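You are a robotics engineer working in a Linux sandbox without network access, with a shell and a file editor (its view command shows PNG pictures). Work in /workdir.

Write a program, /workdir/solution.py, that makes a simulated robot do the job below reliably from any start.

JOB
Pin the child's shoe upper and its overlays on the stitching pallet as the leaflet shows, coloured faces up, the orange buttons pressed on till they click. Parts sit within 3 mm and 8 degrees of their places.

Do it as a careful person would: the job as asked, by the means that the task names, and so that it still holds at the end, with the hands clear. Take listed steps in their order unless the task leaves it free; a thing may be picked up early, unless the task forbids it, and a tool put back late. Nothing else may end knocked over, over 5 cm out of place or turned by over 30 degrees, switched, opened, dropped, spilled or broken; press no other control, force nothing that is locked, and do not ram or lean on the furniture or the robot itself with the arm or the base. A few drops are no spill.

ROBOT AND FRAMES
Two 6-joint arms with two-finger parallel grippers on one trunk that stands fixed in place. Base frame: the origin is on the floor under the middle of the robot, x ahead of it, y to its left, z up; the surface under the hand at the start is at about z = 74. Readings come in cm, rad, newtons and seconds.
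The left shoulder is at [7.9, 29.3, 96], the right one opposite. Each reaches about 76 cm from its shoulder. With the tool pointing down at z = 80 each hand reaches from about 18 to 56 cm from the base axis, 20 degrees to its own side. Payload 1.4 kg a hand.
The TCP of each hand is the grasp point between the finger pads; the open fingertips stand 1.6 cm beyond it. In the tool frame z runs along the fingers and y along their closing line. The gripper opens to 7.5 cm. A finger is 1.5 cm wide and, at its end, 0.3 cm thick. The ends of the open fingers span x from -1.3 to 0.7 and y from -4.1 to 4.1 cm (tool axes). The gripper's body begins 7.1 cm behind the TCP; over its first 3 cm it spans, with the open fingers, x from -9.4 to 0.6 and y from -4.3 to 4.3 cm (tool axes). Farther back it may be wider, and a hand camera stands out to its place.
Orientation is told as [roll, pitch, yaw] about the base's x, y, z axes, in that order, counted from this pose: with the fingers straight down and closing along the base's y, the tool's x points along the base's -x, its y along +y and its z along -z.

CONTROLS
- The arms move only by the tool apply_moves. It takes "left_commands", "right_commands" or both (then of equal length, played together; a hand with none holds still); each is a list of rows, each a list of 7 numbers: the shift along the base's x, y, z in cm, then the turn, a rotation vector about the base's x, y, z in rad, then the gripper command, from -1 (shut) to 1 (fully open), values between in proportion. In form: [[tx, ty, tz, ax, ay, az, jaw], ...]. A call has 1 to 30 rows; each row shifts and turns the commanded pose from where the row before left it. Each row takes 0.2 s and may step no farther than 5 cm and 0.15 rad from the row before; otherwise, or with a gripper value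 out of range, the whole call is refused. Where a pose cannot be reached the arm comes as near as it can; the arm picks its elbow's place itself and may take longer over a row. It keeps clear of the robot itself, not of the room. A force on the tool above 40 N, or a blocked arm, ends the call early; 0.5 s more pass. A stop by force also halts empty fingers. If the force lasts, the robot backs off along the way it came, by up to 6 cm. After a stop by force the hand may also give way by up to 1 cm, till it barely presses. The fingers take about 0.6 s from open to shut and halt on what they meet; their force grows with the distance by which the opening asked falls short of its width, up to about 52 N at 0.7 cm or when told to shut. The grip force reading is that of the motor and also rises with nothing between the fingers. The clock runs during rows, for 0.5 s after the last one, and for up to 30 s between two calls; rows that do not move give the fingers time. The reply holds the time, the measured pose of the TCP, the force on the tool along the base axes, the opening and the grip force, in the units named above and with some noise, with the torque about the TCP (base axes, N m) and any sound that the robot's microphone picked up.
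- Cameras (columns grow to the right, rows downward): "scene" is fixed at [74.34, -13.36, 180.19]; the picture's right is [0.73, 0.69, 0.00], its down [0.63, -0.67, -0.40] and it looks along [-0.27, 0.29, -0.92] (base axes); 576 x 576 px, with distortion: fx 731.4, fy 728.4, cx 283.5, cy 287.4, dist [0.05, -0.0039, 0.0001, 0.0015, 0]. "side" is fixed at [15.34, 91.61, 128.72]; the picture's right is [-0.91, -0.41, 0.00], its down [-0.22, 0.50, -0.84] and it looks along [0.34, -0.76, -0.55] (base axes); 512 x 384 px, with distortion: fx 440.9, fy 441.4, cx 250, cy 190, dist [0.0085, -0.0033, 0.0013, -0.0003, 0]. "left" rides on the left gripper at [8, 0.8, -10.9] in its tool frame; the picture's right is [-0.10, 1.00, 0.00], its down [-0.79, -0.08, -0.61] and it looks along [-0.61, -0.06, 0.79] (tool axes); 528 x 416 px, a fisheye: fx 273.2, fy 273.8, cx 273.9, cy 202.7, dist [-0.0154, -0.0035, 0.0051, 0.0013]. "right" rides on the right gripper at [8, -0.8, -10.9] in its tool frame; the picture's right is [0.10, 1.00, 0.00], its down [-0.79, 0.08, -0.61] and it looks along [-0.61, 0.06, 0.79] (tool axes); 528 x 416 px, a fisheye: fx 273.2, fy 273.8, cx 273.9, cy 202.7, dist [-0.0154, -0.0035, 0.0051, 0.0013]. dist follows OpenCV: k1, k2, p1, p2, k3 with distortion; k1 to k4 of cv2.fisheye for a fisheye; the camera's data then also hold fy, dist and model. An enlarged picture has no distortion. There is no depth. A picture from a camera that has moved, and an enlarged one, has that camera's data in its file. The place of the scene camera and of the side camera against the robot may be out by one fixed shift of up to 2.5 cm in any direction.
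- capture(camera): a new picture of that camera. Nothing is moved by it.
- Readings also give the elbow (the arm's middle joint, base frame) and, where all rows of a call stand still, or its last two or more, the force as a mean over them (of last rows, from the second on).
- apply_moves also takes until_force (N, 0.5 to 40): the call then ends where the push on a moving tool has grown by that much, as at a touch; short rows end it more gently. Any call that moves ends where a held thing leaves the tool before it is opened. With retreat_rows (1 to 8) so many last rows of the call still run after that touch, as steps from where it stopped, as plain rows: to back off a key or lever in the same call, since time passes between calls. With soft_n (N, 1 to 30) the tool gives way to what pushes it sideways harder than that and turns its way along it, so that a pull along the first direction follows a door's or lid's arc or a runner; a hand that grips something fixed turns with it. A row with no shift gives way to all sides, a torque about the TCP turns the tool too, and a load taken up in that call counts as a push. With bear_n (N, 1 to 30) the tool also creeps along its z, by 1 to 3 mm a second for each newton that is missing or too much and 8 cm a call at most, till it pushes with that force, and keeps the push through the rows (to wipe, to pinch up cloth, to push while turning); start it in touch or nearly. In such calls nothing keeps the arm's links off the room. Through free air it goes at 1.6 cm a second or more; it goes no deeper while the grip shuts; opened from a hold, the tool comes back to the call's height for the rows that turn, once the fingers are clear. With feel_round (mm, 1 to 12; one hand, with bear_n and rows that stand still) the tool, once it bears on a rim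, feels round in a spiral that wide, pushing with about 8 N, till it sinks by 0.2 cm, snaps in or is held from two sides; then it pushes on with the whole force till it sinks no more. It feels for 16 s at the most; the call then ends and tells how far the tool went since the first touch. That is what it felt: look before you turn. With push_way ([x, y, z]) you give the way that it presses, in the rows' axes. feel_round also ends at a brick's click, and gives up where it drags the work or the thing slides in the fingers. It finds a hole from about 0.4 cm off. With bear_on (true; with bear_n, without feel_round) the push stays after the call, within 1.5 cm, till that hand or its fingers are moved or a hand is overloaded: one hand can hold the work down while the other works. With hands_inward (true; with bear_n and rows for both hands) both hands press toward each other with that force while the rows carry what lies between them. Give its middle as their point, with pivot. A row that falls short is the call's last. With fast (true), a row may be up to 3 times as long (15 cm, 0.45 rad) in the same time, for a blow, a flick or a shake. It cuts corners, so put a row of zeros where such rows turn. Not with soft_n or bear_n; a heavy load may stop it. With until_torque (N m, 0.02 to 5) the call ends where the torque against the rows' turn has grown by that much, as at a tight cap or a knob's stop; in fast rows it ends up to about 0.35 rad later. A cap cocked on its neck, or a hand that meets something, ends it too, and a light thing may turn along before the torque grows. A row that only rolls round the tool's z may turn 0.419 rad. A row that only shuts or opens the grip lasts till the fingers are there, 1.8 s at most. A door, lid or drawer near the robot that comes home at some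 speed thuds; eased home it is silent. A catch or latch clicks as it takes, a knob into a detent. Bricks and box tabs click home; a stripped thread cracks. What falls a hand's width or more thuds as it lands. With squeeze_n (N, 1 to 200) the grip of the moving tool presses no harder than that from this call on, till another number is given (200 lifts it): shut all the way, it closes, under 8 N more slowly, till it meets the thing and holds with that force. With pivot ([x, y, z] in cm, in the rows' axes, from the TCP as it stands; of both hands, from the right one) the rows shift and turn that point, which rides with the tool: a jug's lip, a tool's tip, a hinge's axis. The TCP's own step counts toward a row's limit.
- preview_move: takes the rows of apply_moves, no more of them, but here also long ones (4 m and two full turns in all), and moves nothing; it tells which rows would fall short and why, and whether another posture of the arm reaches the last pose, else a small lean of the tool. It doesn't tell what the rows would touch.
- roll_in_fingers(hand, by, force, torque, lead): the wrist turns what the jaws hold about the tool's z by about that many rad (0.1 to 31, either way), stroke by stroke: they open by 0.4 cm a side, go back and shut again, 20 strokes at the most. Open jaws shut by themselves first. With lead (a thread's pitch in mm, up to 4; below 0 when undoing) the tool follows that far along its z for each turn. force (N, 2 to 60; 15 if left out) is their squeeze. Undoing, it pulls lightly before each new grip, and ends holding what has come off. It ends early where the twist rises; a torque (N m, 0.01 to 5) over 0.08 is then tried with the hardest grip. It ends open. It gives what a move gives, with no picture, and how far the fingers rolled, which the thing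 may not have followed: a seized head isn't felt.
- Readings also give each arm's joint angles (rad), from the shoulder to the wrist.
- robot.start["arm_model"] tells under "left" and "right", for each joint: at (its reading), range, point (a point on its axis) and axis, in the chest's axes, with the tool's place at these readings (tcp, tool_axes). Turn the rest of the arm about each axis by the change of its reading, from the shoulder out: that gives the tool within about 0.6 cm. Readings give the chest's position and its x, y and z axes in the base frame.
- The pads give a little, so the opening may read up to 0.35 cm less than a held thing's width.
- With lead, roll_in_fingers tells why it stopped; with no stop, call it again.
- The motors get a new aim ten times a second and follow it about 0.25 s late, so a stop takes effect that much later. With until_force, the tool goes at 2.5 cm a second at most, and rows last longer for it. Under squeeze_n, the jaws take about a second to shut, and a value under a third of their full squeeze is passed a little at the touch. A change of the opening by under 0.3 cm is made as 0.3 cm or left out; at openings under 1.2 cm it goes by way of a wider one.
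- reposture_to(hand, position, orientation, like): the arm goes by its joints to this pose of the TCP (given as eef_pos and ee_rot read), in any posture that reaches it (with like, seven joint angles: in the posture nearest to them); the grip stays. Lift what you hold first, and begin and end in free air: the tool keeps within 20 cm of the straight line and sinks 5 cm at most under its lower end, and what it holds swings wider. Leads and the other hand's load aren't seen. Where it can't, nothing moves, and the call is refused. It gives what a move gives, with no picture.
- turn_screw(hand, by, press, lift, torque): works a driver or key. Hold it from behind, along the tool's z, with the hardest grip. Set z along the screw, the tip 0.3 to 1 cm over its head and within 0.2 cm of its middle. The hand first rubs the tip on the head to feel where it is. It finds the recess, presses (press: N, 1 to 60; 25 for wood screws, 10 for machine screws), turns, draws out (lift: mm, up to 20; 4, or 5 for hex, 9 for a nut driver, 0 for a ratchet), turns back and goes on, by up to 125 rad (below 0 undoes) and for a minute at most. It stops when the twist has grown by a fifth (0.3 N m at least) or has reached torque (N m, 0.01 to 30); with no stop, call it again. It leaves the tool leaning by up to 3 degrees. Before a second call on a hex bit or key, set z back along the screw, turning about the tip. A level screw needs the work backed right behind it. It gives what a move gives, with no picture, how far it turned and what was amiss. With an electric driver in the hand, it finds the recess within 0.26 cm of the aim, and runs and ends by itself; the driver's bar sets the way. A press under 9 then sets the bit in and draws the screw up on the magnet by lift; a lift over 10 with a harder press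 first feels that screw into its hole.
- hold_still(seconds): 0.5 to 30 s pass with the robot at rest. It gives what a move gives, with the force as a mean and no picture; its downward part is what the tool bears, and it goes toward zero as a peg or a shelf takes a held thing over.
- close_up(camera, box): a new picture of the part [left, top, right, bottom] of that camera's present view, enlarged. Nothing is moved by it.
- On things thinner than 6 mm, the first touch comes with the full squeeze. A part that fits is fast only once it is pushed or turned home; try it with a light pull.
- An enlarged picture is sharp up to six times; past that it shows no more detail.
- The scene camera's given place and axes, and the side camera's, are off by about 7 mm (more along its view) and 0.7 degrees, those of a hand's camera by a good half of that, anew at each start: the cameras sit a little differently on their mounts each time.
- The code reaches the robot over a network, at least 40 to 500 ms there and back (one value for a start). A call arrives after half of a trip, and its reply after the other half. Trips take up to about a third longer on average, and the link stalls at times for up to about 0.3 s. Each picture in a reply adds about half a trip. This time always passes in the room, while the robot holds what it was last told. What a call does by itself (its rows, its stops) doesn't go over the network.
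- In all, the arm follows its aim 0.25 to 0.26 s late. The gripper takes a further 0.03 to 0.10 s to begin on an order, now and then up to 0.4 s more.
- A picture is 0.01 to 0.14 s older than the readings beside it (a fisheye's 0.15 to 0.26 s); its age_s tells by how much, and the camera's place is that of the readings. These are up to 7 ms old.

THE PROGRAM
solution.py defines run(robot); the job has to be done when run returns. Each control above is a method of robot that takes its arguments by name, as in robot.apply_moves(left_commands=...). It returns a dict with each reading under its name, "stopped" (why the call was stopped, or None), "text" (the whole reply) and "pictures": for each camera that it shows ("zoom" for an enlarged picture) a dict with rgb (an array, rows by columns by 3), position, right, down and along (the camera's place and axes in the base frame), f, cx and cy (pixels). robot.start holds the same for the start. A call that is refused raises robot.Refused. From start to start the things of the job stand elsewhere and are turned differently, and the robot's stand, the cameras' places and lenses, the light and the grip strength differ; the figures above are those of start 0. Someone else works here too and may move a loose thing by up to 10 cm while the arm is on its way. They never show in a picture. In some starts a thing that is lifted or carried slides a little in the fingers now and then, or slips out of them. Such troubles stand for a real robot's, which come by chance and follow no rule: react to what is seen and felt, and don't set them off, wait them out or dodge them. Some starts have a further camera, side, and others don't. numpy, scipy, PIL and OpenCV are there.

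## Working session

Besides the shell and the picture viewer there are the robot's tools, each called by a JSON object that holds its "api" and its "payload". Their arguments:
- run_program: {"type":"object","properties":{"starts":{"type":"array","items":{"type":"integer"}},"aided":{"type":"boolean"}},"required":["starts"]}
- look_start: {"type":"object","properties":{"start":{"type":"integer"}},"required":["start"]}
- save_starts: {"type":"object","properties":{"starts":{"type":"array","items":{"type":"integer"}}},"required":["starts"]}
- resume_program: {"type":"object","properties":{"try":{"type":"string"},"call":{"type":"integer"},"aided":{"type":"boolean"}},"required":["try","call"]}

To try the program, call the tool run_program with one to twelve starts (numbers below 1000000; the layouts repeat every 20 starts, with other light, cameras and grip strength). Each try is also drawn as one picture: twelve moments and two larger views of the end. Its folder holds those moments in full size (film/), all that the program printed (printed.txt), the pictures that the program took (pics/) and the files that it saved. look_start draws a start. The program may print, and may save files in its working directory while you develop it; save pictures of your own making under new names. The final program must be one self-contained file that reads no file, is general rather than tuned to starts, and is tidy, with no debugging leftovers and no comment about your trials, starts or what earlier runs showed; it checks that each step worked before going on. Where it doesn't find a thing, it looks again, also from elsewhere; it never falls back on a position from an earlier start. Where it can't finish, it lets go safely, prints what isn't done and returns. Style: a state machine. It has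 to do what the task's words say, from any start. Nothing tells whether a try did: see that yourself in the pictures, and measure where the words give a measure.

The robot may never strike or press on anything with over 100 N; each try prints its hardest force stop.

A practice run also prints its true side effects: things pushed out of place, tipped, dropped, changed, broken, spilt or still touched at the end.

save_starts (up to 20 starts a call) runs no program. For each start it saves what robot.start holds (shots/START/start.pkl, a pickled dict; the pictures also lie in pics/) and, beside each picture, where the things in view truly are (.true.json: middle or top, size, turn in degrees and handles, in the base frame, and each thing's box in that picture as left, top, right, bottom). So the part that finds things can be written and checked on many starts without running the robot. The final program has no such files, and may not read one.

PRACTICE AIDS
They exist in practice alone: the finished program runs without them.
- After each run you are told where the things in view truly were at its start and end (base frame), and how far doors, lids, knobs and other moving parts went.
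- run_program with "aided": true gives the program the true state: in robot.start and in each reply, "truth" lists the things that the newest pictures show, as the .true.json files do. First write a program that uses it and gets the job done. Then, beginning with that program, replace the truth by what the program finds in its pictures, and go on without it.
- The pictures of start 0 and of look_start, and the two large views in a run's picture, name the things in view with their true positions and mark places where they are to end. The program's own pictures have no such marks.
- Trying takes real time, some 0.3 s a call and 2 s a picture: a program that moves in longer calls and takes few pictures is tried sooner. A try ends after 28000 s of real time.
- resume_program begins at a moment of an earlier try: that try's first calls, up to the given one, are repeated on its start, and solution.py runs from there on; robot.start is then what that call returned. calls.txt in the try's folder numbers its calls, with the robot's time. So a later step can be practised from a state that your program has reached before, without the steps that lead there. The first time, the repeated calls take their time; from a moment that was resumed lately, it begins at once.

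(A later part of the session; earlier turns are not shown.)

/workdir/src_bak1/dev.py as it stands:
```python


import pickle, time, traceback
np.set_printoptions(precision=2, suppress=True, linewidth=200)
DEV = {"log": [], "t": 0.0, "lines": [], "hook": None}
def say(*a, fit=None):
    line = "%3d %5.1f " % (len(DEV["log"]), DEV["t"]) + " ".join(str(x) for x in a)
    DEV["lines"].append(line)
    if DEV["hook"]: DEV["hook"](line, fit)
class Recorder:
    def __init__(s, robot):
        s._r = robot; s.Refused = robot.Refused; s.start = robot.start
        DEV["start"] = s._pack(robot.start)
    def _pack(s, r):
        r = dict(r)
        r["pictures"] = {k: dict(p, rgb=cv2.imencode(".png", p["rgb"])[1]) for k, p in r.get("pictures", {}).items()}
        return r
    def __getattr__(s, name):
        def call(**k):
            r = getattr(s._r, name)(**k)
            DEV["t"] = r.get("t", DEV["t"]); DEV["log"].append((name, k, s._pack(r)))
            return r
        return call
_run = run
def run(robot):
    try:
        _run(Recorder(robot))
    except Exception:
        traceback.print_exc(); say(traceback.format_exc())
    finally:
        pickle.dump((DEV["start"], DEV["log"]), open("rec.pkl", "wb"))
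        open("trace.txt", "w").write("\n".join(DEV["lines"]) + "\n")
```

```bash
cd /workdir && cat src/job.py
```

```text
# ---------------------------------------------------------------- the job

TABLE = 74.0
BENCH, BENCH_SPAN = (47.0, 10.0), (28.0, 50.0)
TOP = {PALLET: 1.0, VAMP: 2.1, TOE_CAP: 1.8, EYESTAY: 1.8, PANEL: 1.8, BUTTON: 1.3}
LYING = [0.7, 0.7, 0.7, 0.05, 0.05, 0.1]
ASKEW = [0.7, 0.7, 0.7, 0.25, 0.25, 0.25]
FROM_AFAR = [0.5, 0.5, 0.3, 0.01, 0.01, 0.1]
NUDGES = [(0.0, 0.0), (0.0, 0.0), (0.13, 0.0), (-0.07, 0.11), (-0.07, -0.11)]
ROUNDS = 12


class Job:
    """A state machine: each state is a method that does one step, checks it and returns the next state."""

    def __init__(self, robot):
        self.robot = robot
        self.scene = Camera(robot, "scene")
        self.hands = [Hand(robot, side) for side in ("left", "right")]
        self.holds = {kind: holds_of(self.hands, kind) for kind, _ in STAGES}
        self.parked = set()
        self.todo = [(kind, seat) for kind, seats in STAGES for seat in seats]
        self.pinned, self.missed = [], []
        self.pallet = self.hand = self.held = None
        self.rounds = 0

    def run(self, state):
        while state:
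            say(state.__name__)
            try:
                state = state()
            except (Blocked, self.robot.Refused) as reason:
                print(f"{state.__name__} was stopped: {reason}")
                say("STOPPED", reason)
                state = None if state == self.finish else self.retry(self.let_go)

    def retry(self, state):
        """Counts a round that has pinned nothing."""
        self.rounds += 1
        return state if self.rounds <= ROUNDS else self.finish

    @property
    def kind(self):
        return self.todo[0][0]

    @property
    def seats(self):
        return [seat for kind, seat in self.todo if kind is self.kind]

    def park(self, hand):
        if hand not in self.parked:
            heading = math.copysign(1.45, hand.chain.base[1])
            spot = hand.chain.base + 27 * np.array([math.cos(heading), math.sin(heading), 0])
            hand.travel(pose(tool_turn(0.6 * heading, 0), (*spot[:2], TABLE + 23)), TABLE + 14, 4.5)
            self.parked.add(hand)

    def use(self, hand):
        for other in self.hands:
            if other is not hand:
                self.park(other)
        self.parked.discard(hand)
        self.hand = hand

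    # ---- finding things

    def spot(self, eye, wide, kind, middle, span, wanted, shunned=()):
        """The places of things of a kind that a picture shows and an enlarged picture confirms."""
        tops = {TOP[kind]} if eye is self.scene or kind is PALLET else {kind.thick, max(TOP[kind], kind.thick + 1.4)}
        slack = FROM_AFAR if eye is self.scene else LYING
        fits = [Fit([wide], kind.marks, inverse(eye.camera) @ T, slack, 0.7) for top in tops
                for T in search(wide, eye.camera, kind, (*middle, TABLE + top), span, wanted + len(shunned) + 2)]
        places, tried = [], list(shunned)
        for fit in sorted(fits, key=Fit.share, reverse=True):
            if len(places) < wanted and fit.share() > 0.3 and not any(kind.covers(T, eye.camera @ fit.pose) for T in tried):
                rough = fit.share()
                eye.sharpen(wide, fit, kind)
                tried.append(eye.camera @ fit.pose)
                say(" spot", kind.name, tried[-1][:3, 3], "%.0f" % np.degrees(yaw_of(tried[-1])), "%.2f %.2f" % (rough, fit.share()), fit=fit)
                if fit.share() > 0.6:
                    places.append(tried[-1])
        return places

    def taken(self):
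        return [self.pallet @ seat for kind, seat in self.pinned if kind is self.kind]

    def survey_pallet(self, wide):
        """Finds the pallet in the scene picture and lays the frame of the work by it."""
        slack = [1.0, 1.0, 2.0, 0.02, 0.02, 0.05]
        fit = max((Fit([wide], PALLET.marks, inverse(wide.place) @ T, slack, 1.0)
                   for T in search(wide, wide.place, PALLET, (*BENCH, TABLE + 1), BENCH_SPAN, 3)), key=Fit.share, default=None)
        if not fit:
            return False
        close = self.scene.sharpen(wide, fit, PALLET)[1]
        seen = fit.pose
        say(" scene pallet", (wide.place @ seen)[:3, 3], "%.2f" % fit.share(), fit=fit)
        if fit.share() < 0.5:
            return False
        if self.pallet is None:
            lines = [Fit([close], [PRINTED_LINE], T, [0.2, 0.2, 0.2, 0.005, 0.005, 0.01], 0.3) for T in PALLET.alike(seen)]
            say(" lines", [round(f.share(), 2) for f in lines])
            seen = max(lines, key=Fit.share).guess
        else:
            seen = PALLET.nearest_alike(seen, inverse(wide.place) @ self.pallet)
        self.pallet = flat_pose(*(wide.place @ seen)[:2, 3], TABLE + 1, yaw_of(wide.place @ seen))
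        self.scene.camera = self.pallet @ inverse(seen)
        return True

    def see_pallet(self, views):
        """Measures the pallet with the working hand's camera; tells whether it was seen."""
        hand = self.hand
        guess = inverse(hand.camera) @ self.pallet
        fit = Fit(views, PALLET.marks, guess, LYING, 0.8)
        if fit.share() < 0.7:
            others = search(views[0], hand.camera, PALLET, self.pallet[:3, 3], 14, 4)
            fit = max([fit] + [Fit(views, PALLET.marks, inverse(hand.camera) @ T, LYING, 1.0) for T in others], key=Fit.share)
        marks = [PALLET.edge, PIN_TIPS, PINNED_VAMP if self.pinned else PRINTED_LINE]
        fit = Fit(views, marks, PALLET.nearest_alike(fit.pose, guess), [0.3] * 3 + [0.02] * 3, 0.3)
        say(" pallet", (hand.camera @ fit.pose)[:3, 3], [fit.agreeing([m]) for m in marks], "doubt %.3f" % fit.doubt((0, 0, 1)), fit=fit)
        if fit.share([PALLET.edge]) < 0.55 or fit.doubt((0, 0, 1)) > 0.1:
            return False
        hand.anchor(fit.pose, self.pallet)
        self.pallet = hand.camera @ fit.pose
        return True

    def track(self, guess):
        """The present part near a guess, in the camera's frame, or None; and the pictures."""
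        hand, kind = self.hand, self.kind
        wide, guess = hand.look(), inverse(hand.camera) @ guess
        fit = Fit([wide], kind.marks, guess, LYING, 0.5)
        if fit.share() < 0.75:
            starts = [guess @ pose(turn(r), p) for r in [(0, 0, 0), (0.2, 0, 0), (-0.2, 0, 0), (0, 0.2, 0), (0, -0.2, 0)]
                      for p in [(0, 0, 0), (0.8, 0, 0), (-0.8, 0, 0), (0, 0.8, 0), (0, -0.8, 0)]]
            fit = max([fit] + [Fit([wide], kind.marks, T, ASKEW, 0.8) for T in starts], key=Fit.share)
        views = hand.sharpen(wide, fit, kind)
        say(" part", (hand.camera @ fit.pose)[:3, 3], "tilt", np.degrees((hand.camera @ fit.pose)[:2, 2]).round(1), "moved", hand.camera[:3, :3] @ (fit.pose - guess)[:3, 3], [fit.agreeing([m]) for m in kind.marks], "doubt %.3f" % fit.doubt((0, 0, 0)), fit=fit)
        if fit.share() < 0.55:
            return None, views
        seen = kind.nearest_alike(fit.pose, guess)
        for view in views:
            for rim in kind.rims:
                view.hide(carry(seen, rim), 0.08)
        return seen, views

    def see_held(self):
        """Measures how the part sits in the fingers; gives the pictures, or None if it has gone."""
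        hand = self.hand
        seen, views = self.track(hand.tool @ self.held) if hand.gap > 1.0 else (None, None)
        if seen is None:
            return None
        self.held = hand.mount @ seen
        return views

    def offsets(self, place):
        """How far the worst hole is beside its pin, and the holes' heights over the pins' tips."""
        holes = carry(inverse(self.pallet) @ place, self.kind.holes)
        miss = (holes - carry(self.target, self.kind.holes))[:, :2]
        say(" miss", miss[np.argmax(np.linalg.norm(miss, axis=1))], "mean", miss.mean(axis=0), "z", holes[:, 2].min().round(2), holes[:, 2].max().round(2))
        return miss, holes[:, 2] - PIN_HEIGHT

    def over_pins(self, height, nudge=(0.0, 0.0)):
        """The tool pose that has the held part's holes this far above the pins' tips."""
        kind, hand = self.kind, self.hand
        seat = self.pallet @ shifted(self.target, (*nudge, PIN_HEIGHT + kind.thick + height - self.target[2, 3]))
        if kind is BUTTON:
            seat = kind.nearest_alike(seat, seat @ self.hold.tool @ self.held)
        return hand.eased(seat @ inverse(self.held), carry(seat, kind.holes.mean(axis=0)), tilt_allowed(hand, kind, seat))

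    # ---- states: looking and planning

    def survey(self):
        for hand in self.hands:
            self.park(hand)
        wide = self.scene.look()
        if not self.survey_pallet(wide):
            return self.retry(self.survey)
        border = carry(self.pallet, at_height(spread(1.13 * PALLET.outline, 1.0)[0], 0))
        self.table = BareTable(wide, self.scene.camera, TABLE, border)
        self.places = self.spot(self.scene, wide, self.kind, BENCH, BENCH_SPAN, len(self.seats), self.taken() + self.missed)
        if not all(hand.anchored for hand in self.hands):
            return self.study
        return self.plan if self.places else self.scan

    def look_from(self, hand, heading, radius, height):
        self.use(hand)
        hand.jaw = 1.0
        spot = hand.chain.base + radius * np.array([math.cos(heading), math.sin(heading), 0])
        hand.travel(pose(tool_turn(heading, 0.1), (*spot[:2], TABLE + height)), TABLE + 14, 4.5)
        if not hand.calibrated:
            hand.calibrate(hand.look())
            say(" mount", hand.calibrated, hand.mount[:3, 3])
        return hand.look()

    def study(self):
        """Each hand measures its camera's mount on its fingers, and its readings on the pallet."""
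        for hand in reversed(self.hands):
            if not hand.anchored:
                x, y = (self.pallet[:3, 3] - hand.chain.base)[:2]
                wide = self.look_from(hand, math.atan2(y, x), min(math.hypot(x, y) - 2 - self.rounds, 46), 13)
                if not (hand.calibrated and self.see_pallet([wide])):
                    return self.retry(self.survey)
                say(" bias", hand.bias, np.degrees(turn_vector(hand.level)))
        return self.plan if self.places else self.scan

    def scan(self):
        """Looks for the next part with the hands' cameras."""
        self.missed = []
        for hand in self.hands:
            for heading, radius in itertools.product((0.5, 0.0, -0.5), (26, 44)):
                wide = self.look_from(hand, heading * np.sign(hand.chain.base[1]), radius, 15)
                self.places = self.spot(hand, wide, self.kind, carry(hand.tool, (0, 0, 15))[:2], 15, len(self.seats), self.taken())
                if self.places:
                    return self.plan
        self.rounds += ROUNDS // 3
        return self.retry(self.survey)

    def resting_spots(self):
        """Where the present part can be put down for a new grip, and what each hold costs there."""
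        kind = self.kind
        if kind is VAMP:
            place = self.places[0]
            return np.array([turned_about(place, place[:3, 3], (0, 0, angle)) for angle in np.arange(0.3, 6.1, 0.15)]), 0.0
        spots = self.table.spots(kind, TABLE + kind.thick, self.pallet[:2, 3] * [1, 0.5] - [8, 0], 24)
        clear = np.array([self.table.room(carry_all(spots, hold.fingers)) > 0.4 for hold in self.holds[kind]])
        return spots, np.where(clear, 0.6 / np.clip(self.table.room(carry_all(spots, kind.rims[0])), 0.25, 2.0), NEVER)

    def plan(self):
        task = self.kind, self.holds[self.kind], self.places, self.seats, self.pallet
        move = cheapest_move(*task)
        if move.cost > REGRIP + 4:
            move = cheapest_move(*task, *self.resting_spots())
        say(" move", self.kind.name, move.hold.hand.name, "lean", move.hold.lean, "width", move.hold.width, "cost %.1f" % move.cost, move.place[:2, 3], "->", move.goal[:2, 3], move.seat is not None)
        if move.cost >= NEVER:
            print(f"The {self.kind.name} or its place is out of reach.")
            return self.finish
        _, self.place, self.hold, self.goal, self.seat = move
        self.target = inverse(self.pallet) @ self.goal
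        return self.reach

    # ---- states: taking a part

    def reach(self):
        hand, kind = self.hold.hand, self.kind
        self.use(hand)
        hand.jaw = 1.0
        hand.travel(hand.eased(raised(self.place @ self.hold.tool, HOVER)), TABLE + 11, 4.5)
        found = self.spot(hand, hand.look(), kind, self.place[:2, 3], 2.5, 1, self.taken())
        if not found:
            self.missed.append(self.place)
            return self.retry(self.survey)
        self.place = kind.nearest_alike(found[0], self.place)
        if hand.room(hand.eased(self.place @ self.hold.tool)) < 0.1:
            self.places = [self.place]
            return self.retry(self.plan)
        return self.pinch

    def pinch(self):
        hand, hold = self.hand, self.hold
        hand.jaw = min(1.0, 2 * (hold.width + 1.5) / OPEN - 1)
        grip = hand.eased(self.place @ hold.tool)
        for _ in range(4):
            hand.go(raised(grip, hold.dip + 0.7))
            seen, _ = self.track(self.place)
            if seen is None:
                return self.retry(self.let_go)
            self.place = hand.camera @ seen
            grip = hand.eased(self.place @ hold.tool)
            if apart(grip, hand.tool) < 0.25:
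                break
        hand.sink(grip)
        say(" at grip", (hand.tool - grip)[:3, 3], hand.reply[hand.name + "_force"])
        self.held = inverse(hand.tool) @ self.place
        hand.open_to(0, squeeze=20)
        say(" gap", hand.gap, hand.reply[hand.name + "_finger_force"], "width", hold.width)
        if abs(hand.gap - hold.width) > 0.6:
            return self.retry(self.let_go)
        hand.rise(2.2)
        if self.see_held() is None:
            return self.retry(self.let_go)
        self.attempt = 0
        return self.lay if self.seat is None else self.bring

    def lay(self):
        """Puts the part down at the goal, to be taken anew."""
        hand = self.hand
        hand.travel(hand.eased(raised(self.goal @ inverse(self.held), 3.0)), hand.tool[2, 3] + 1.0, 2.5)
        views = self.see_held()
        if views is None:
            return self.retry(self.let_go)
        self.see_pallet(views)
        hand.go(hand.eased(raised(self.goal @ inverse(self.held), 1.0)))
        hand.sink(hand.eased(raised(self.goal @ inverse(self.held), 0.05)))
        say(" laid", (hand.tool @ self.held - self.goal)[:3, 3], hand.reply[hand.name + "_force"])
        return self.retry(self.let_go)

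    def put_back(self):
        self.hand.rise(2.0)
        self.goal = self.place
        return self.lay

    def let_go(self):
        """Opens the fingers where they are and lifts them clear."""
        if self.held is not None:
            self.hand.open_to(max(self.hand.gap + 1.0, self.hold.width + 0.8))
            self.held = None
        self.hand.rise(3.0)
        return self.survey

    # ---- states: pinning it

    def bring(self):
        goal = self.over_pins(2.0)
        self.hand.travel(goal, max(goal[2, 3] + 0.8, self.hand.tool[2, 3]), 2.5)
        return self.align

    def align(self):
        """Steers the holes over the pins by the hand's camera."""
        hand, nudge = self.hand, NUDGES[self.attempt]
        for step in range(10):
            views = self.see_held()
            if views is None:
                return self.retry(self.let_go)
            if not self.see_pallet(views):
                return self.put_back
            miss, heights = self.offsets(hand.tool @ self.held)
            if np.linalg.norm(miss - nudge, axis=1).max() < 0.07 + 0.01 * step and heights.min() < 0.5:
                break
            goal = self.over_pins(0.25 + np.ptp(heights) / 2 if heights.min() < 1.3 else 0.8, nudge)
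            if hand.room(goal) < 0.0:
                return self.put_back
            hand.travel(goal, goal[2, 3] + 2.0, 2.5)
        return self.lower

    def lower(self):
        hand = self.hand
        hand.sink(self.over_pins(-0.55, NUDGES[self.attempt]))
        say(" force", hand.reply[hand.name + "_force"], hand.reply["stopped"], (hand.tool - self.over_pins(-0.55))[:3, 3])
        views = self.see_held()
        if views is None:
            return self.release
        self.see_pallet(views)
        miss, heights = self.offsets(hand.tool @ self.held)
        if heights.max() < -0.2 and np.linalg.norm(miss, axis=1).max() < 0.25:
            return self.press if self.kind is BUTTON else self.release
        self.attempt += 1
        if self.attempt == len(NUDGES):
            return self.put_back
        hand.rise(1.2)
        return self.align

    def press(self):
        hand = self.hand
        hand.open_to(0, squeeze=200)
        before = hand.tool
        hand.play([hand.aim] * 5, bear_n=22, push_way=[0, 0, -1])
        say(" pressed", (hand.tool - before)[:3, 3], np.degrees(turn_vector(hand.tool[:3, :3] @ before[:3, :3].T)), hand.reply["text"])
        return self.release

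    def release(self):
        """Lets the part slide down its pins and checks that it lies on its seat."""
        hand, kind = self.hand, self.kind
        hand.open_to(self.hold.width + 0.8)
        self.held = None
        hand.rise(3.0)
        seen, views = self.track(self.pallet @ self.target)
        if seen is None or not self.see_pallet(views):
            return self.retry(self.survey)
        self.place = hand.camera @ seen
        miss, heights = self.offsets(self.place)
        if np.linalg.norm(miss, axis=1).max() > 0.3 or heights.max() > -0.45:
            return self.retry(self.pinch)
        self.pinned.append((kind, self.seat))
        self.todo = [step for step in self.todo if step[1] is not self.seat]
        self.rounds, self.missed = 0, []
        say("PINNED", kind.name)
        return self.survey if self.todo else self.finish

    def finish(self):
        if self.held is not None:
            self.let_go()
        for kind, _ in self.todo:
            print(f"Not done: the {kind.name} is not pinned.")
        for hand in self.hands:
            self.park(hand)


def run(robot):
    job = Job(robot)
    job.run(job.survey)
```

```bash
cd /workdir && cat src/plan.py src/shapes.py src/dev.py
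```

```text
# ---------------------------------------------------------------- choosing an arm, a grip and a way to the seat

def seat_between(first, second, z, turned=0.0):
    along = PINS[second] - PINS[first]
    return flat_pose(*(PINS[first] + along / 2), z, math.atan2(along[1], along[0]) + turned)


LAYER = VAMP.thick + PANEL.thick
STAGES = [(VAMP, [flat_pose(0, 0, VAMP.thick, 0)]),
          (TOE_CAP, [flat_pose(*PINS[0], LAYER, 0)]),
          (EYESTAY, [seat_between(3, 5, LAYER), seat_between(4, 6, LAYER)]),
          (PANEL, [seat_between(7, 9, LAYER, -math.pi / 2), seat_between(8, 10, LAYER, -math.pi / 2)]),
          (BUTTON, [flat_pose(*PINS[k], LAYER + BUTTON.thick, 0) for k in (0, 9, 10)])]
LEANS = {0: 0.0, 10: 0.1, 20: 0.4, 28: 1.0, 36: 2.5, 41: 5.0}
HOVER, REGRIP, NEVER = 6.0, 5.0, 1000.0


def outward(hand, place):
    return unit((place[:3, 3] - hand.chain.base) * [1, 1, 0])


def tilt_allowed(hand, kind, place):
    """How far a thing may be tipped towards the arm and still go onto its pins."""
    return min(0.05 if kind is BUTTON else 0.26, 0.7 / np.ptp(carry(place, kind.rims[0]) @ outward(hand, place)))


def tipped(hand, kind, place, share):
    return turned_about(place, place[:3, 3], np.cross(outward(hand, place), UP) * share * tilt_allowed(hand, kind, place))


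class Hold:
    """One way for one hand to pinch a kind of thing; `tool` is the tool's pose in the thing's frame."""

    def __init__(self, hand, kind, grip, flip, lean):
        middle, heading, self.width, cost = grip
        self.hand, self.lean, self.cost = hand, lean, cost + LEANS[lean]
        self.dip = {VAMP: 0.55, BUTTON: 0.9}.get(kind, 0.45)
        yaw = math.radians(heading - 90 + 180 * flip)
        R = tool_turn(yaw, math.radians(lean))
        ahead = np.interp(lean, [0, 10, 20, 30, 40], [0.75, 0.7, 0.65, 0.55, 0.4] if kind is BUTTON else [0.7, 0.65, 0.45, 0.25, 0.1])
        grip = flat_pose(*middle, -self.dip, yaw)
        self.tool = pose(R, carry(grip, (-ahead, 0, 0)) - R @ FINGER_CORNER)
        self.fingers = carry(grip, [(x - ahead, side * (self.width / 2 + 0.8), 0) for x in (0, 0.7, 1.4) for side in (-1, 1)])

    def strain(self, places):
        """For each place of the thing, a cost that grows as the arm nears its limits."""
        tools = places @ self.tool
        room = np.minimum(self.hand.room(tools), self.hand.room(raised(tools, HOVER)) + 0.3)
        return np.where(room > 0.4, 4 / np.maximum(room, 0.4), NEVER)

    def crowding(self, places, pallet):
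        """For each place, a cost for fingers that come down on a pin or on the pallet's edge."""
        local = inverse(pallet) @ places
        fingers = carry_all(local, self.fingers)[..., :2]
        half = PALLET.outline.max()
        pin = np.linalg.norm(fingers[:, :, None] - PINS, axis=-1).min(axis=(1, 2)) < 0.9
        edge = (np.abs(local[:, :2, 3]).max(axis=1) > half) & (np.abs(fingers).max(axis=2).min(axis=1) < half + 0.4)
        return 8.0 * (pin | edge)


def holds_of(hands, kind):
    return [Hold(hand, kind, grip, flip, lean) for hand in hands for grip in kind.grips for flip in (0, 1) for lean in LEANS]


Move = collections.namedtuple("Move", "cost place hold goal seat")


def cheapest_move(kind, holds, places, seats, pallet, spots=(), awkward=0.0):
    """The next move of one of the things at `places`: onto a seat or, where a new grip is needed, to one of the spots.

    `awkward` has a further cost for each hold at each spot.
    """
    def costs(poses, share=0.0):
        leant = {hand: np.array([tipped(hand, kind, T, share) for T in poses]) for hand in {hold.hand for hold in holds}}
        return np.array([hold.strain(leant[hold.hand]) + hold.crowding(leant[hold.hand], pallet) for hold in holds])

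    own = np.array([hold.cost for hold in holds])
    take = own[:, None] + costs(places)
    rest = np.array([hold.strain(spots) for hold in holds]) + awkward if len(spots) else np.full((len(holds), 1), NEVER)
    moves = {}
    for j, seat in enumerate(seats):
        goals = kind.alike(pallet @ seat)
        pin = own[:, None] + 1.5 * np.minimum(costs(goals), 5.0 + costs(goals, 0.8))
        onward = pin.min(axis=1)
        for _ in range(2):
            put = rest + REGRIP + ((own + onward)[:, None] + rest).min(axis=0)
            onward = np.minimum(onward, put.min(axis=1))
        for i, place in enumerate(places):
            h = np.argmin(take[:, i] + onward)
            goal, to = (goals[np.argmin(pin[h])], seat) if pin[h].min() <= put[h].min() else (spots[np.argmin(put[h])], None)
            moves[i, j] = Move(min(take[h, i] + onward[h], NEVER), place, holds[h], goal, to)
    pairings = ([moves[pair] for pair in enumerate(order)] for order in itertools.permutations(range(len(seats)), len(places)))
    return min(min(pairings, key=lambda pairing: sum(move.cost for move in pairing)), key=lambda move: move.cost)


# ---------------------------------------------------------------- the things of the job (cm)
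# A thing's frame lies in its top face. The toe of the pallet, the vamp and the toe cap points along -y.

ROUND = 12


def mirrored(half):
    return np.array(half + [(-x, y) for x, y in reversed(half)])


class Kind:
    """A sort of thing: its shape, how it shows in a picture and where it can be pinched.

    A grip is the middle between the fingers, the heading of their closing line, the width there and a cost.
    """

    def __init__(self, name, outline, thick, tone, contrast, pitch, symmetry=1, holes=(), eyes=(), grips=(), edge=None):
        self.name, self.outline, self.thick, self.tone, self.contrast = name, np.array(outline), thick, tone, contrast
        self.pitch, self.symmetry, self.grips = pitch, symmetry, grips
        self.holes = at_height(np.reshape(holes, (-1, 2)), -thick)
        self.radius = np.linalg.norm(self.outline, axis=1).max()
        self.length = cv2.arcLength(np.float32(outline), True)
        grid = np.reshape(np.mgrid[-12:12:1.2, -12:12:1.2], (2, -1)).T
        self.inside = at_height([p for p in grid if cv2.pointPolygonTest(np.float32(outline), tuple(p), False) > 0], 0)
        self.edge = edge or Edge(outline, 0.0, thick, tone, self.length / 110, contrast)
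        self.marks = [self.edge] + [Rim(centres, radius, 0.0) for centres, radius in eyes]
        self.rims = [at_height(spread(outline, 0.3)[0], z) for z in (0.0, -thick)]

    def covers(self, place, other):
        """Whether a thing of this kind at one place leaves no room for the middle of another."""
        point = (inverse(place) @ other)[:2, 3]
        return cv2.pointPolygonTest(np.float32(self.outline), tuple(point), True) > -0.6

    def alike(self, place):
        """The poses in which the thing looks just as it does at this place."""
        return [place @ flat_pose(0, 0, 0, 2 * math.pi * k / self.symmetry) for k in range(self.symmetry)]

    def nearest_alike(self, place, like):
        turned = yaw_of(inverse(place) @ like)
        step = 2 * math.pi / self.symmetry
        return place @ flat_pose(0, 0, 0, turned if self.symmetry == ROUND else step * round(turned / step))


PINS = np.array([(0.0, -7.19), (-4.715, -5.58), (4.715, -5.58), (-3.02, 0.345), (3.02, 0.345), (-2.595, 6.34),
                 (2.595, 6.34), (-5.48, 5.0), (5.48, 5.0), (-7.655, 4.69), (7.655, 4.69)])
PIN_HEIGHT, HOLE_RADIUS = 1.39, 0.26
TOE_HOLES, PANEL_HOLES = [(0.0, 0.0), (-4.715, 1.6), (4.715, 1.6)], [(0.0, -1.1), (0.0, 1.1)]
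EYELETS = [(x, 0.0) for x in (-3.0, -1.5, 0.0, 1.5, 3.0)]

PALLET = Kind("pallet", mirrored([(11.78, -11.78), (11.78, 11.78)]), 1.0, green, 0.08, 0.5, symmetry=4)
VAMP = Kind(
    "vamp",
    np.vstack([(-0.76, 0.0), mirrored([
        (-1.335, 0.42), (-1.515, 1.14), (-1.405, 1.85), (-1.235, 2.5), (-0.73, 4.06), (-0.44, 5.24), (-0.33, 6.11),
        (-0.37, 6.77), (-0.61, 7.585), (-0.97, 8.235), (-1.365, 8.81), (-2.59, 9.52), (-3.22, 9.71), (-3.88, 9.76),
        (-4.635, 9.68), (-7.19, 9.13), (-9.58, 8.74), (-9.75, 8.63), (-9.81, 8.4), (-8.715, 3.67), (-7.835, -0.5),
        (-7.55, -1.64), (-7.02, -3.39), (-6.6, -4.62), (-6.03, -5.81), (-5.325, -6.855), (-4.415, -7.745),
        (-3.24, -8.385), (-1.955, -8.655), (-0.62, -8.74)])]),
    0.4, slate, 0.07, 0.4, holes=PINS,
    grips=[((4.55, 0.48), -12.5, 6.82, 0.0), ((-4.56, 0.32), 12.5, 6.76, 0.0)])
TOE_CAP = Kind(
    "toe cap",
    mirrored([(0.62, -1.55), (1.95, -1.46), (3.23, -1.19), (4.4, -0.54), (5.31, 0.36), (6.01, 1.4), (6.58, 2.62),
              (7.08, 4.16), (7.05, 4.31), (6.92, 4.4), (6.05, 4.4), (5.94, 4.33), (5.62, 3.9), (5.15, 3.42),
              (4.62, 2.98), (4.04, 2.61), (3.55, 2.36), (2.9, 2.09), (2.05, 1.83), (1.3, 1.69), (0.4, 1.6)]),
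    0.2, white, 0.08, 0.25, holes=TOE_HOLES, eyes=[(TOE_HOLES, HOLE_RADIUS)],
    grips=[((0.0, 0.03), 90.0, 3.17, 0.0)] + [
        ((side * x, y), 90 + side * angle, width, cost) for side in (-1, 1) for x, y, angle, width, cost in
        [(2.0, 0.2, 11.0, 3.2, 0.3), (3.8, 0.8, 23.0, 3.15, 1.0), (5.0, 1.7, 33.0, 2.65, 2.0),
         (5.75, 2.6, 43.0, 2.1, 3.0), (6.0, 3.2, 68.0, 1.9, 4.0)]])
EYESTAY = Kind(
    "eyestay",
    mirrored([(3.5, -0.9), (3.73, -0.86), (3.92, -0.73), (4.05, -0.53), (4.1, -0.3), (4.1, 0.3), (4.05, 0.53),
              (3.92, 0.73), (3.73, 0.86), (3.5, 0.9)]),
    0.2, red, 0.15, 0.2, symmetry=2, holes=EYELETS[::4], eyes=[(EYELETS, 0.45)],
    grips=[((0.0, 0.0), 90.0, 1.8, 0.0), ((-1.5, 0.0), 90.0, 1.8, 1.5), ((1.5, 0.0), 90.0, 1.8, 1.5)])
PANEL = Kind(
    "side panel",
    mirrored([(1.1, -2.1), (1.27, -2.06), (1.4, -1.97), (1.49, -1.82), (2.54, 1.56), (2.55, 1.78), (2.45, 1.99),
              (2.29, 2.08), (2.15, 2.1)]),
    0.2, blue, 0.15, 0.2, holes=PANEL_HOLES, eyes=[(PANEL_HOLES, HOLE_RADIUS)],
    grips=[((0.0, 0.0), 90.0, 4.2, 0.0), ((0.0, 1.67), 0.0, 5.1, 4.0)])
BUTTON = Kind("button", ring((0, 0), 1.0, 48), 1.3, orange, 0.2, 0.2, symmetry=ROUND, holes=[(0.0, 0.0)],
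              grips=[((0.0, 0.0), angle, 2.0, 0.0) for angle in range(0, 180, 15)], edge=Drum(1.0, 1.3, 0.18, orange, 0.2))

PRINTED_LINE = Line(VAMP.outline, 0.0, 0.4, 0.12)
PIN_TIPS = Tips(at_height(PINS, PIN_HEIGHT), 0.1)
PINNED_VAMP = LooseEdge(VAMP.outline, VAMP.thick, VAMP.thick, slate, 0.6, VAMP.contrast, sigma=0.8)


import pickle, time, traceback, io, zlib, base64
np.set_printoptions(precision=2, suppress=True, linewidth=200)
DEV = {"log": [], "t": 0.0, "lines": [], "hook": None, "states": [], "job": None, "base": 0, "resume": None, "until": None}
KINDS = [PALLET, VAMP, TOE_CAP, EYESTAY, PANEL, BUTTON]
class _P(pickle.Pickler):
    def persistent_id(s, o):
        if isinstance(o, Kind): return KINDS.index(o)
        if isinstance(o, Recorder): return "robot"
    def reducer_override(s, o):
        if type(o) in (Job, Hand, Camera, Chain, Hold, BareTable): return (_make, (type(o).__name__,), o.__dict__ if type(o) is not Hand else dict(o.__dict__, reply=None))
        if o is _make: return (eval, ("__import__('builtins')._dev_make",))
        return NotImplemented
def _make(name): return object.__new__(globals()[name])
import builtins; builtins._dev_make = _make
def dump_job(job):
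    j = copy.copy(job); j.holds = None
    f = io.BytesIO(); _P(f).dump(j); return zlib.compress(f.getvalue())
def load_job(b, robot):
    u = pickle.Unpickler(io.BytesIO(zlib.decompress(b))); u.persistent_load = lambda k: robot if k == "robot" else KINDS[k]
    j = u.load(); j.holds = {kind: holds_of(j.hands, kind) for kind, _ in STAGES}
    for h in j.hands: h.note(robot.start)
    return j
class Done(BaseException): pass
def say(*a, fit=None):
    line = "%3d %5.1f " % (DEV["base"] + len(DEV["log"]), DEV["t"]) + " ".join(str(x) for x in a)
    DEV["lines"].append(line)
    if len(a) == 1 and DEV["job"] and hasattr(Job, str(a[0])):
        try: DEV["states"].append((DEV["base"] + len(DEV["log"]), a[0], dump_job(DEV["job"])))
        except Exception as e: DEV["lines"].append("nodump %r" % e)
    if DEV["hook"]: DEV["hook"](line, fit)
    if DEV["until"] and DEV["until"](line): raise Done()
class Recorder:
    def __init__(s, robot):
        s._r = robot; s.Refused = robot.Refused; s.start = robot.start
        DEV["start"] = s._pack(robot.start)
    def _pack(s, r):
        r = dict(r)
        r["pictures"] = {k: dict(p, rgb=cv2.imencode(".jpg", p["rgb"][..., ::-1], [cv2.IMWRITE_JPEG_QUALITY, 97, cv2.IMWRITE_JPEG_SAMPLING_FACTOR, cv2.IMWRITE_JPEG_SAMPLING_FACTOR_444])[1]) for k, p in r.get("pictures", {}).items()}
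        return r
    def __getattr__(s, name):
        def call(**k):
            r = getattr(s._r, name)(**k)
            DEV["t"] = r.get("t", DEV["t"]); DEV["log"].append((name, k, s._pack(r)))
            return r
        return call
def run(robot):
    try:
        rec = Recorder(robot)
        if DEV["resume"]:
            DEV["base"], state, blob = DEV["resume"]
            job = DEV["job"] = load_job(base64.b64decode(blob), rec)
            job.run(getattr(job, state))
        else:
            job = DEV["job"] = Job(rec)
            job.run(job.survey)
    except Done:
        pass
    except Exception:
        traceback.print_exc(); say(traceback.format_exc(), "")
    finally:
        pickle.dump((DEV["start"], DEV["log"]), open("rec.pkl", "wb"))
        pickle.dump(DEV["states"], open("states.pkl", "wb"))
        open("trace.txt", "w").write("\n".join(DEV["lines"]) + "\n")
```

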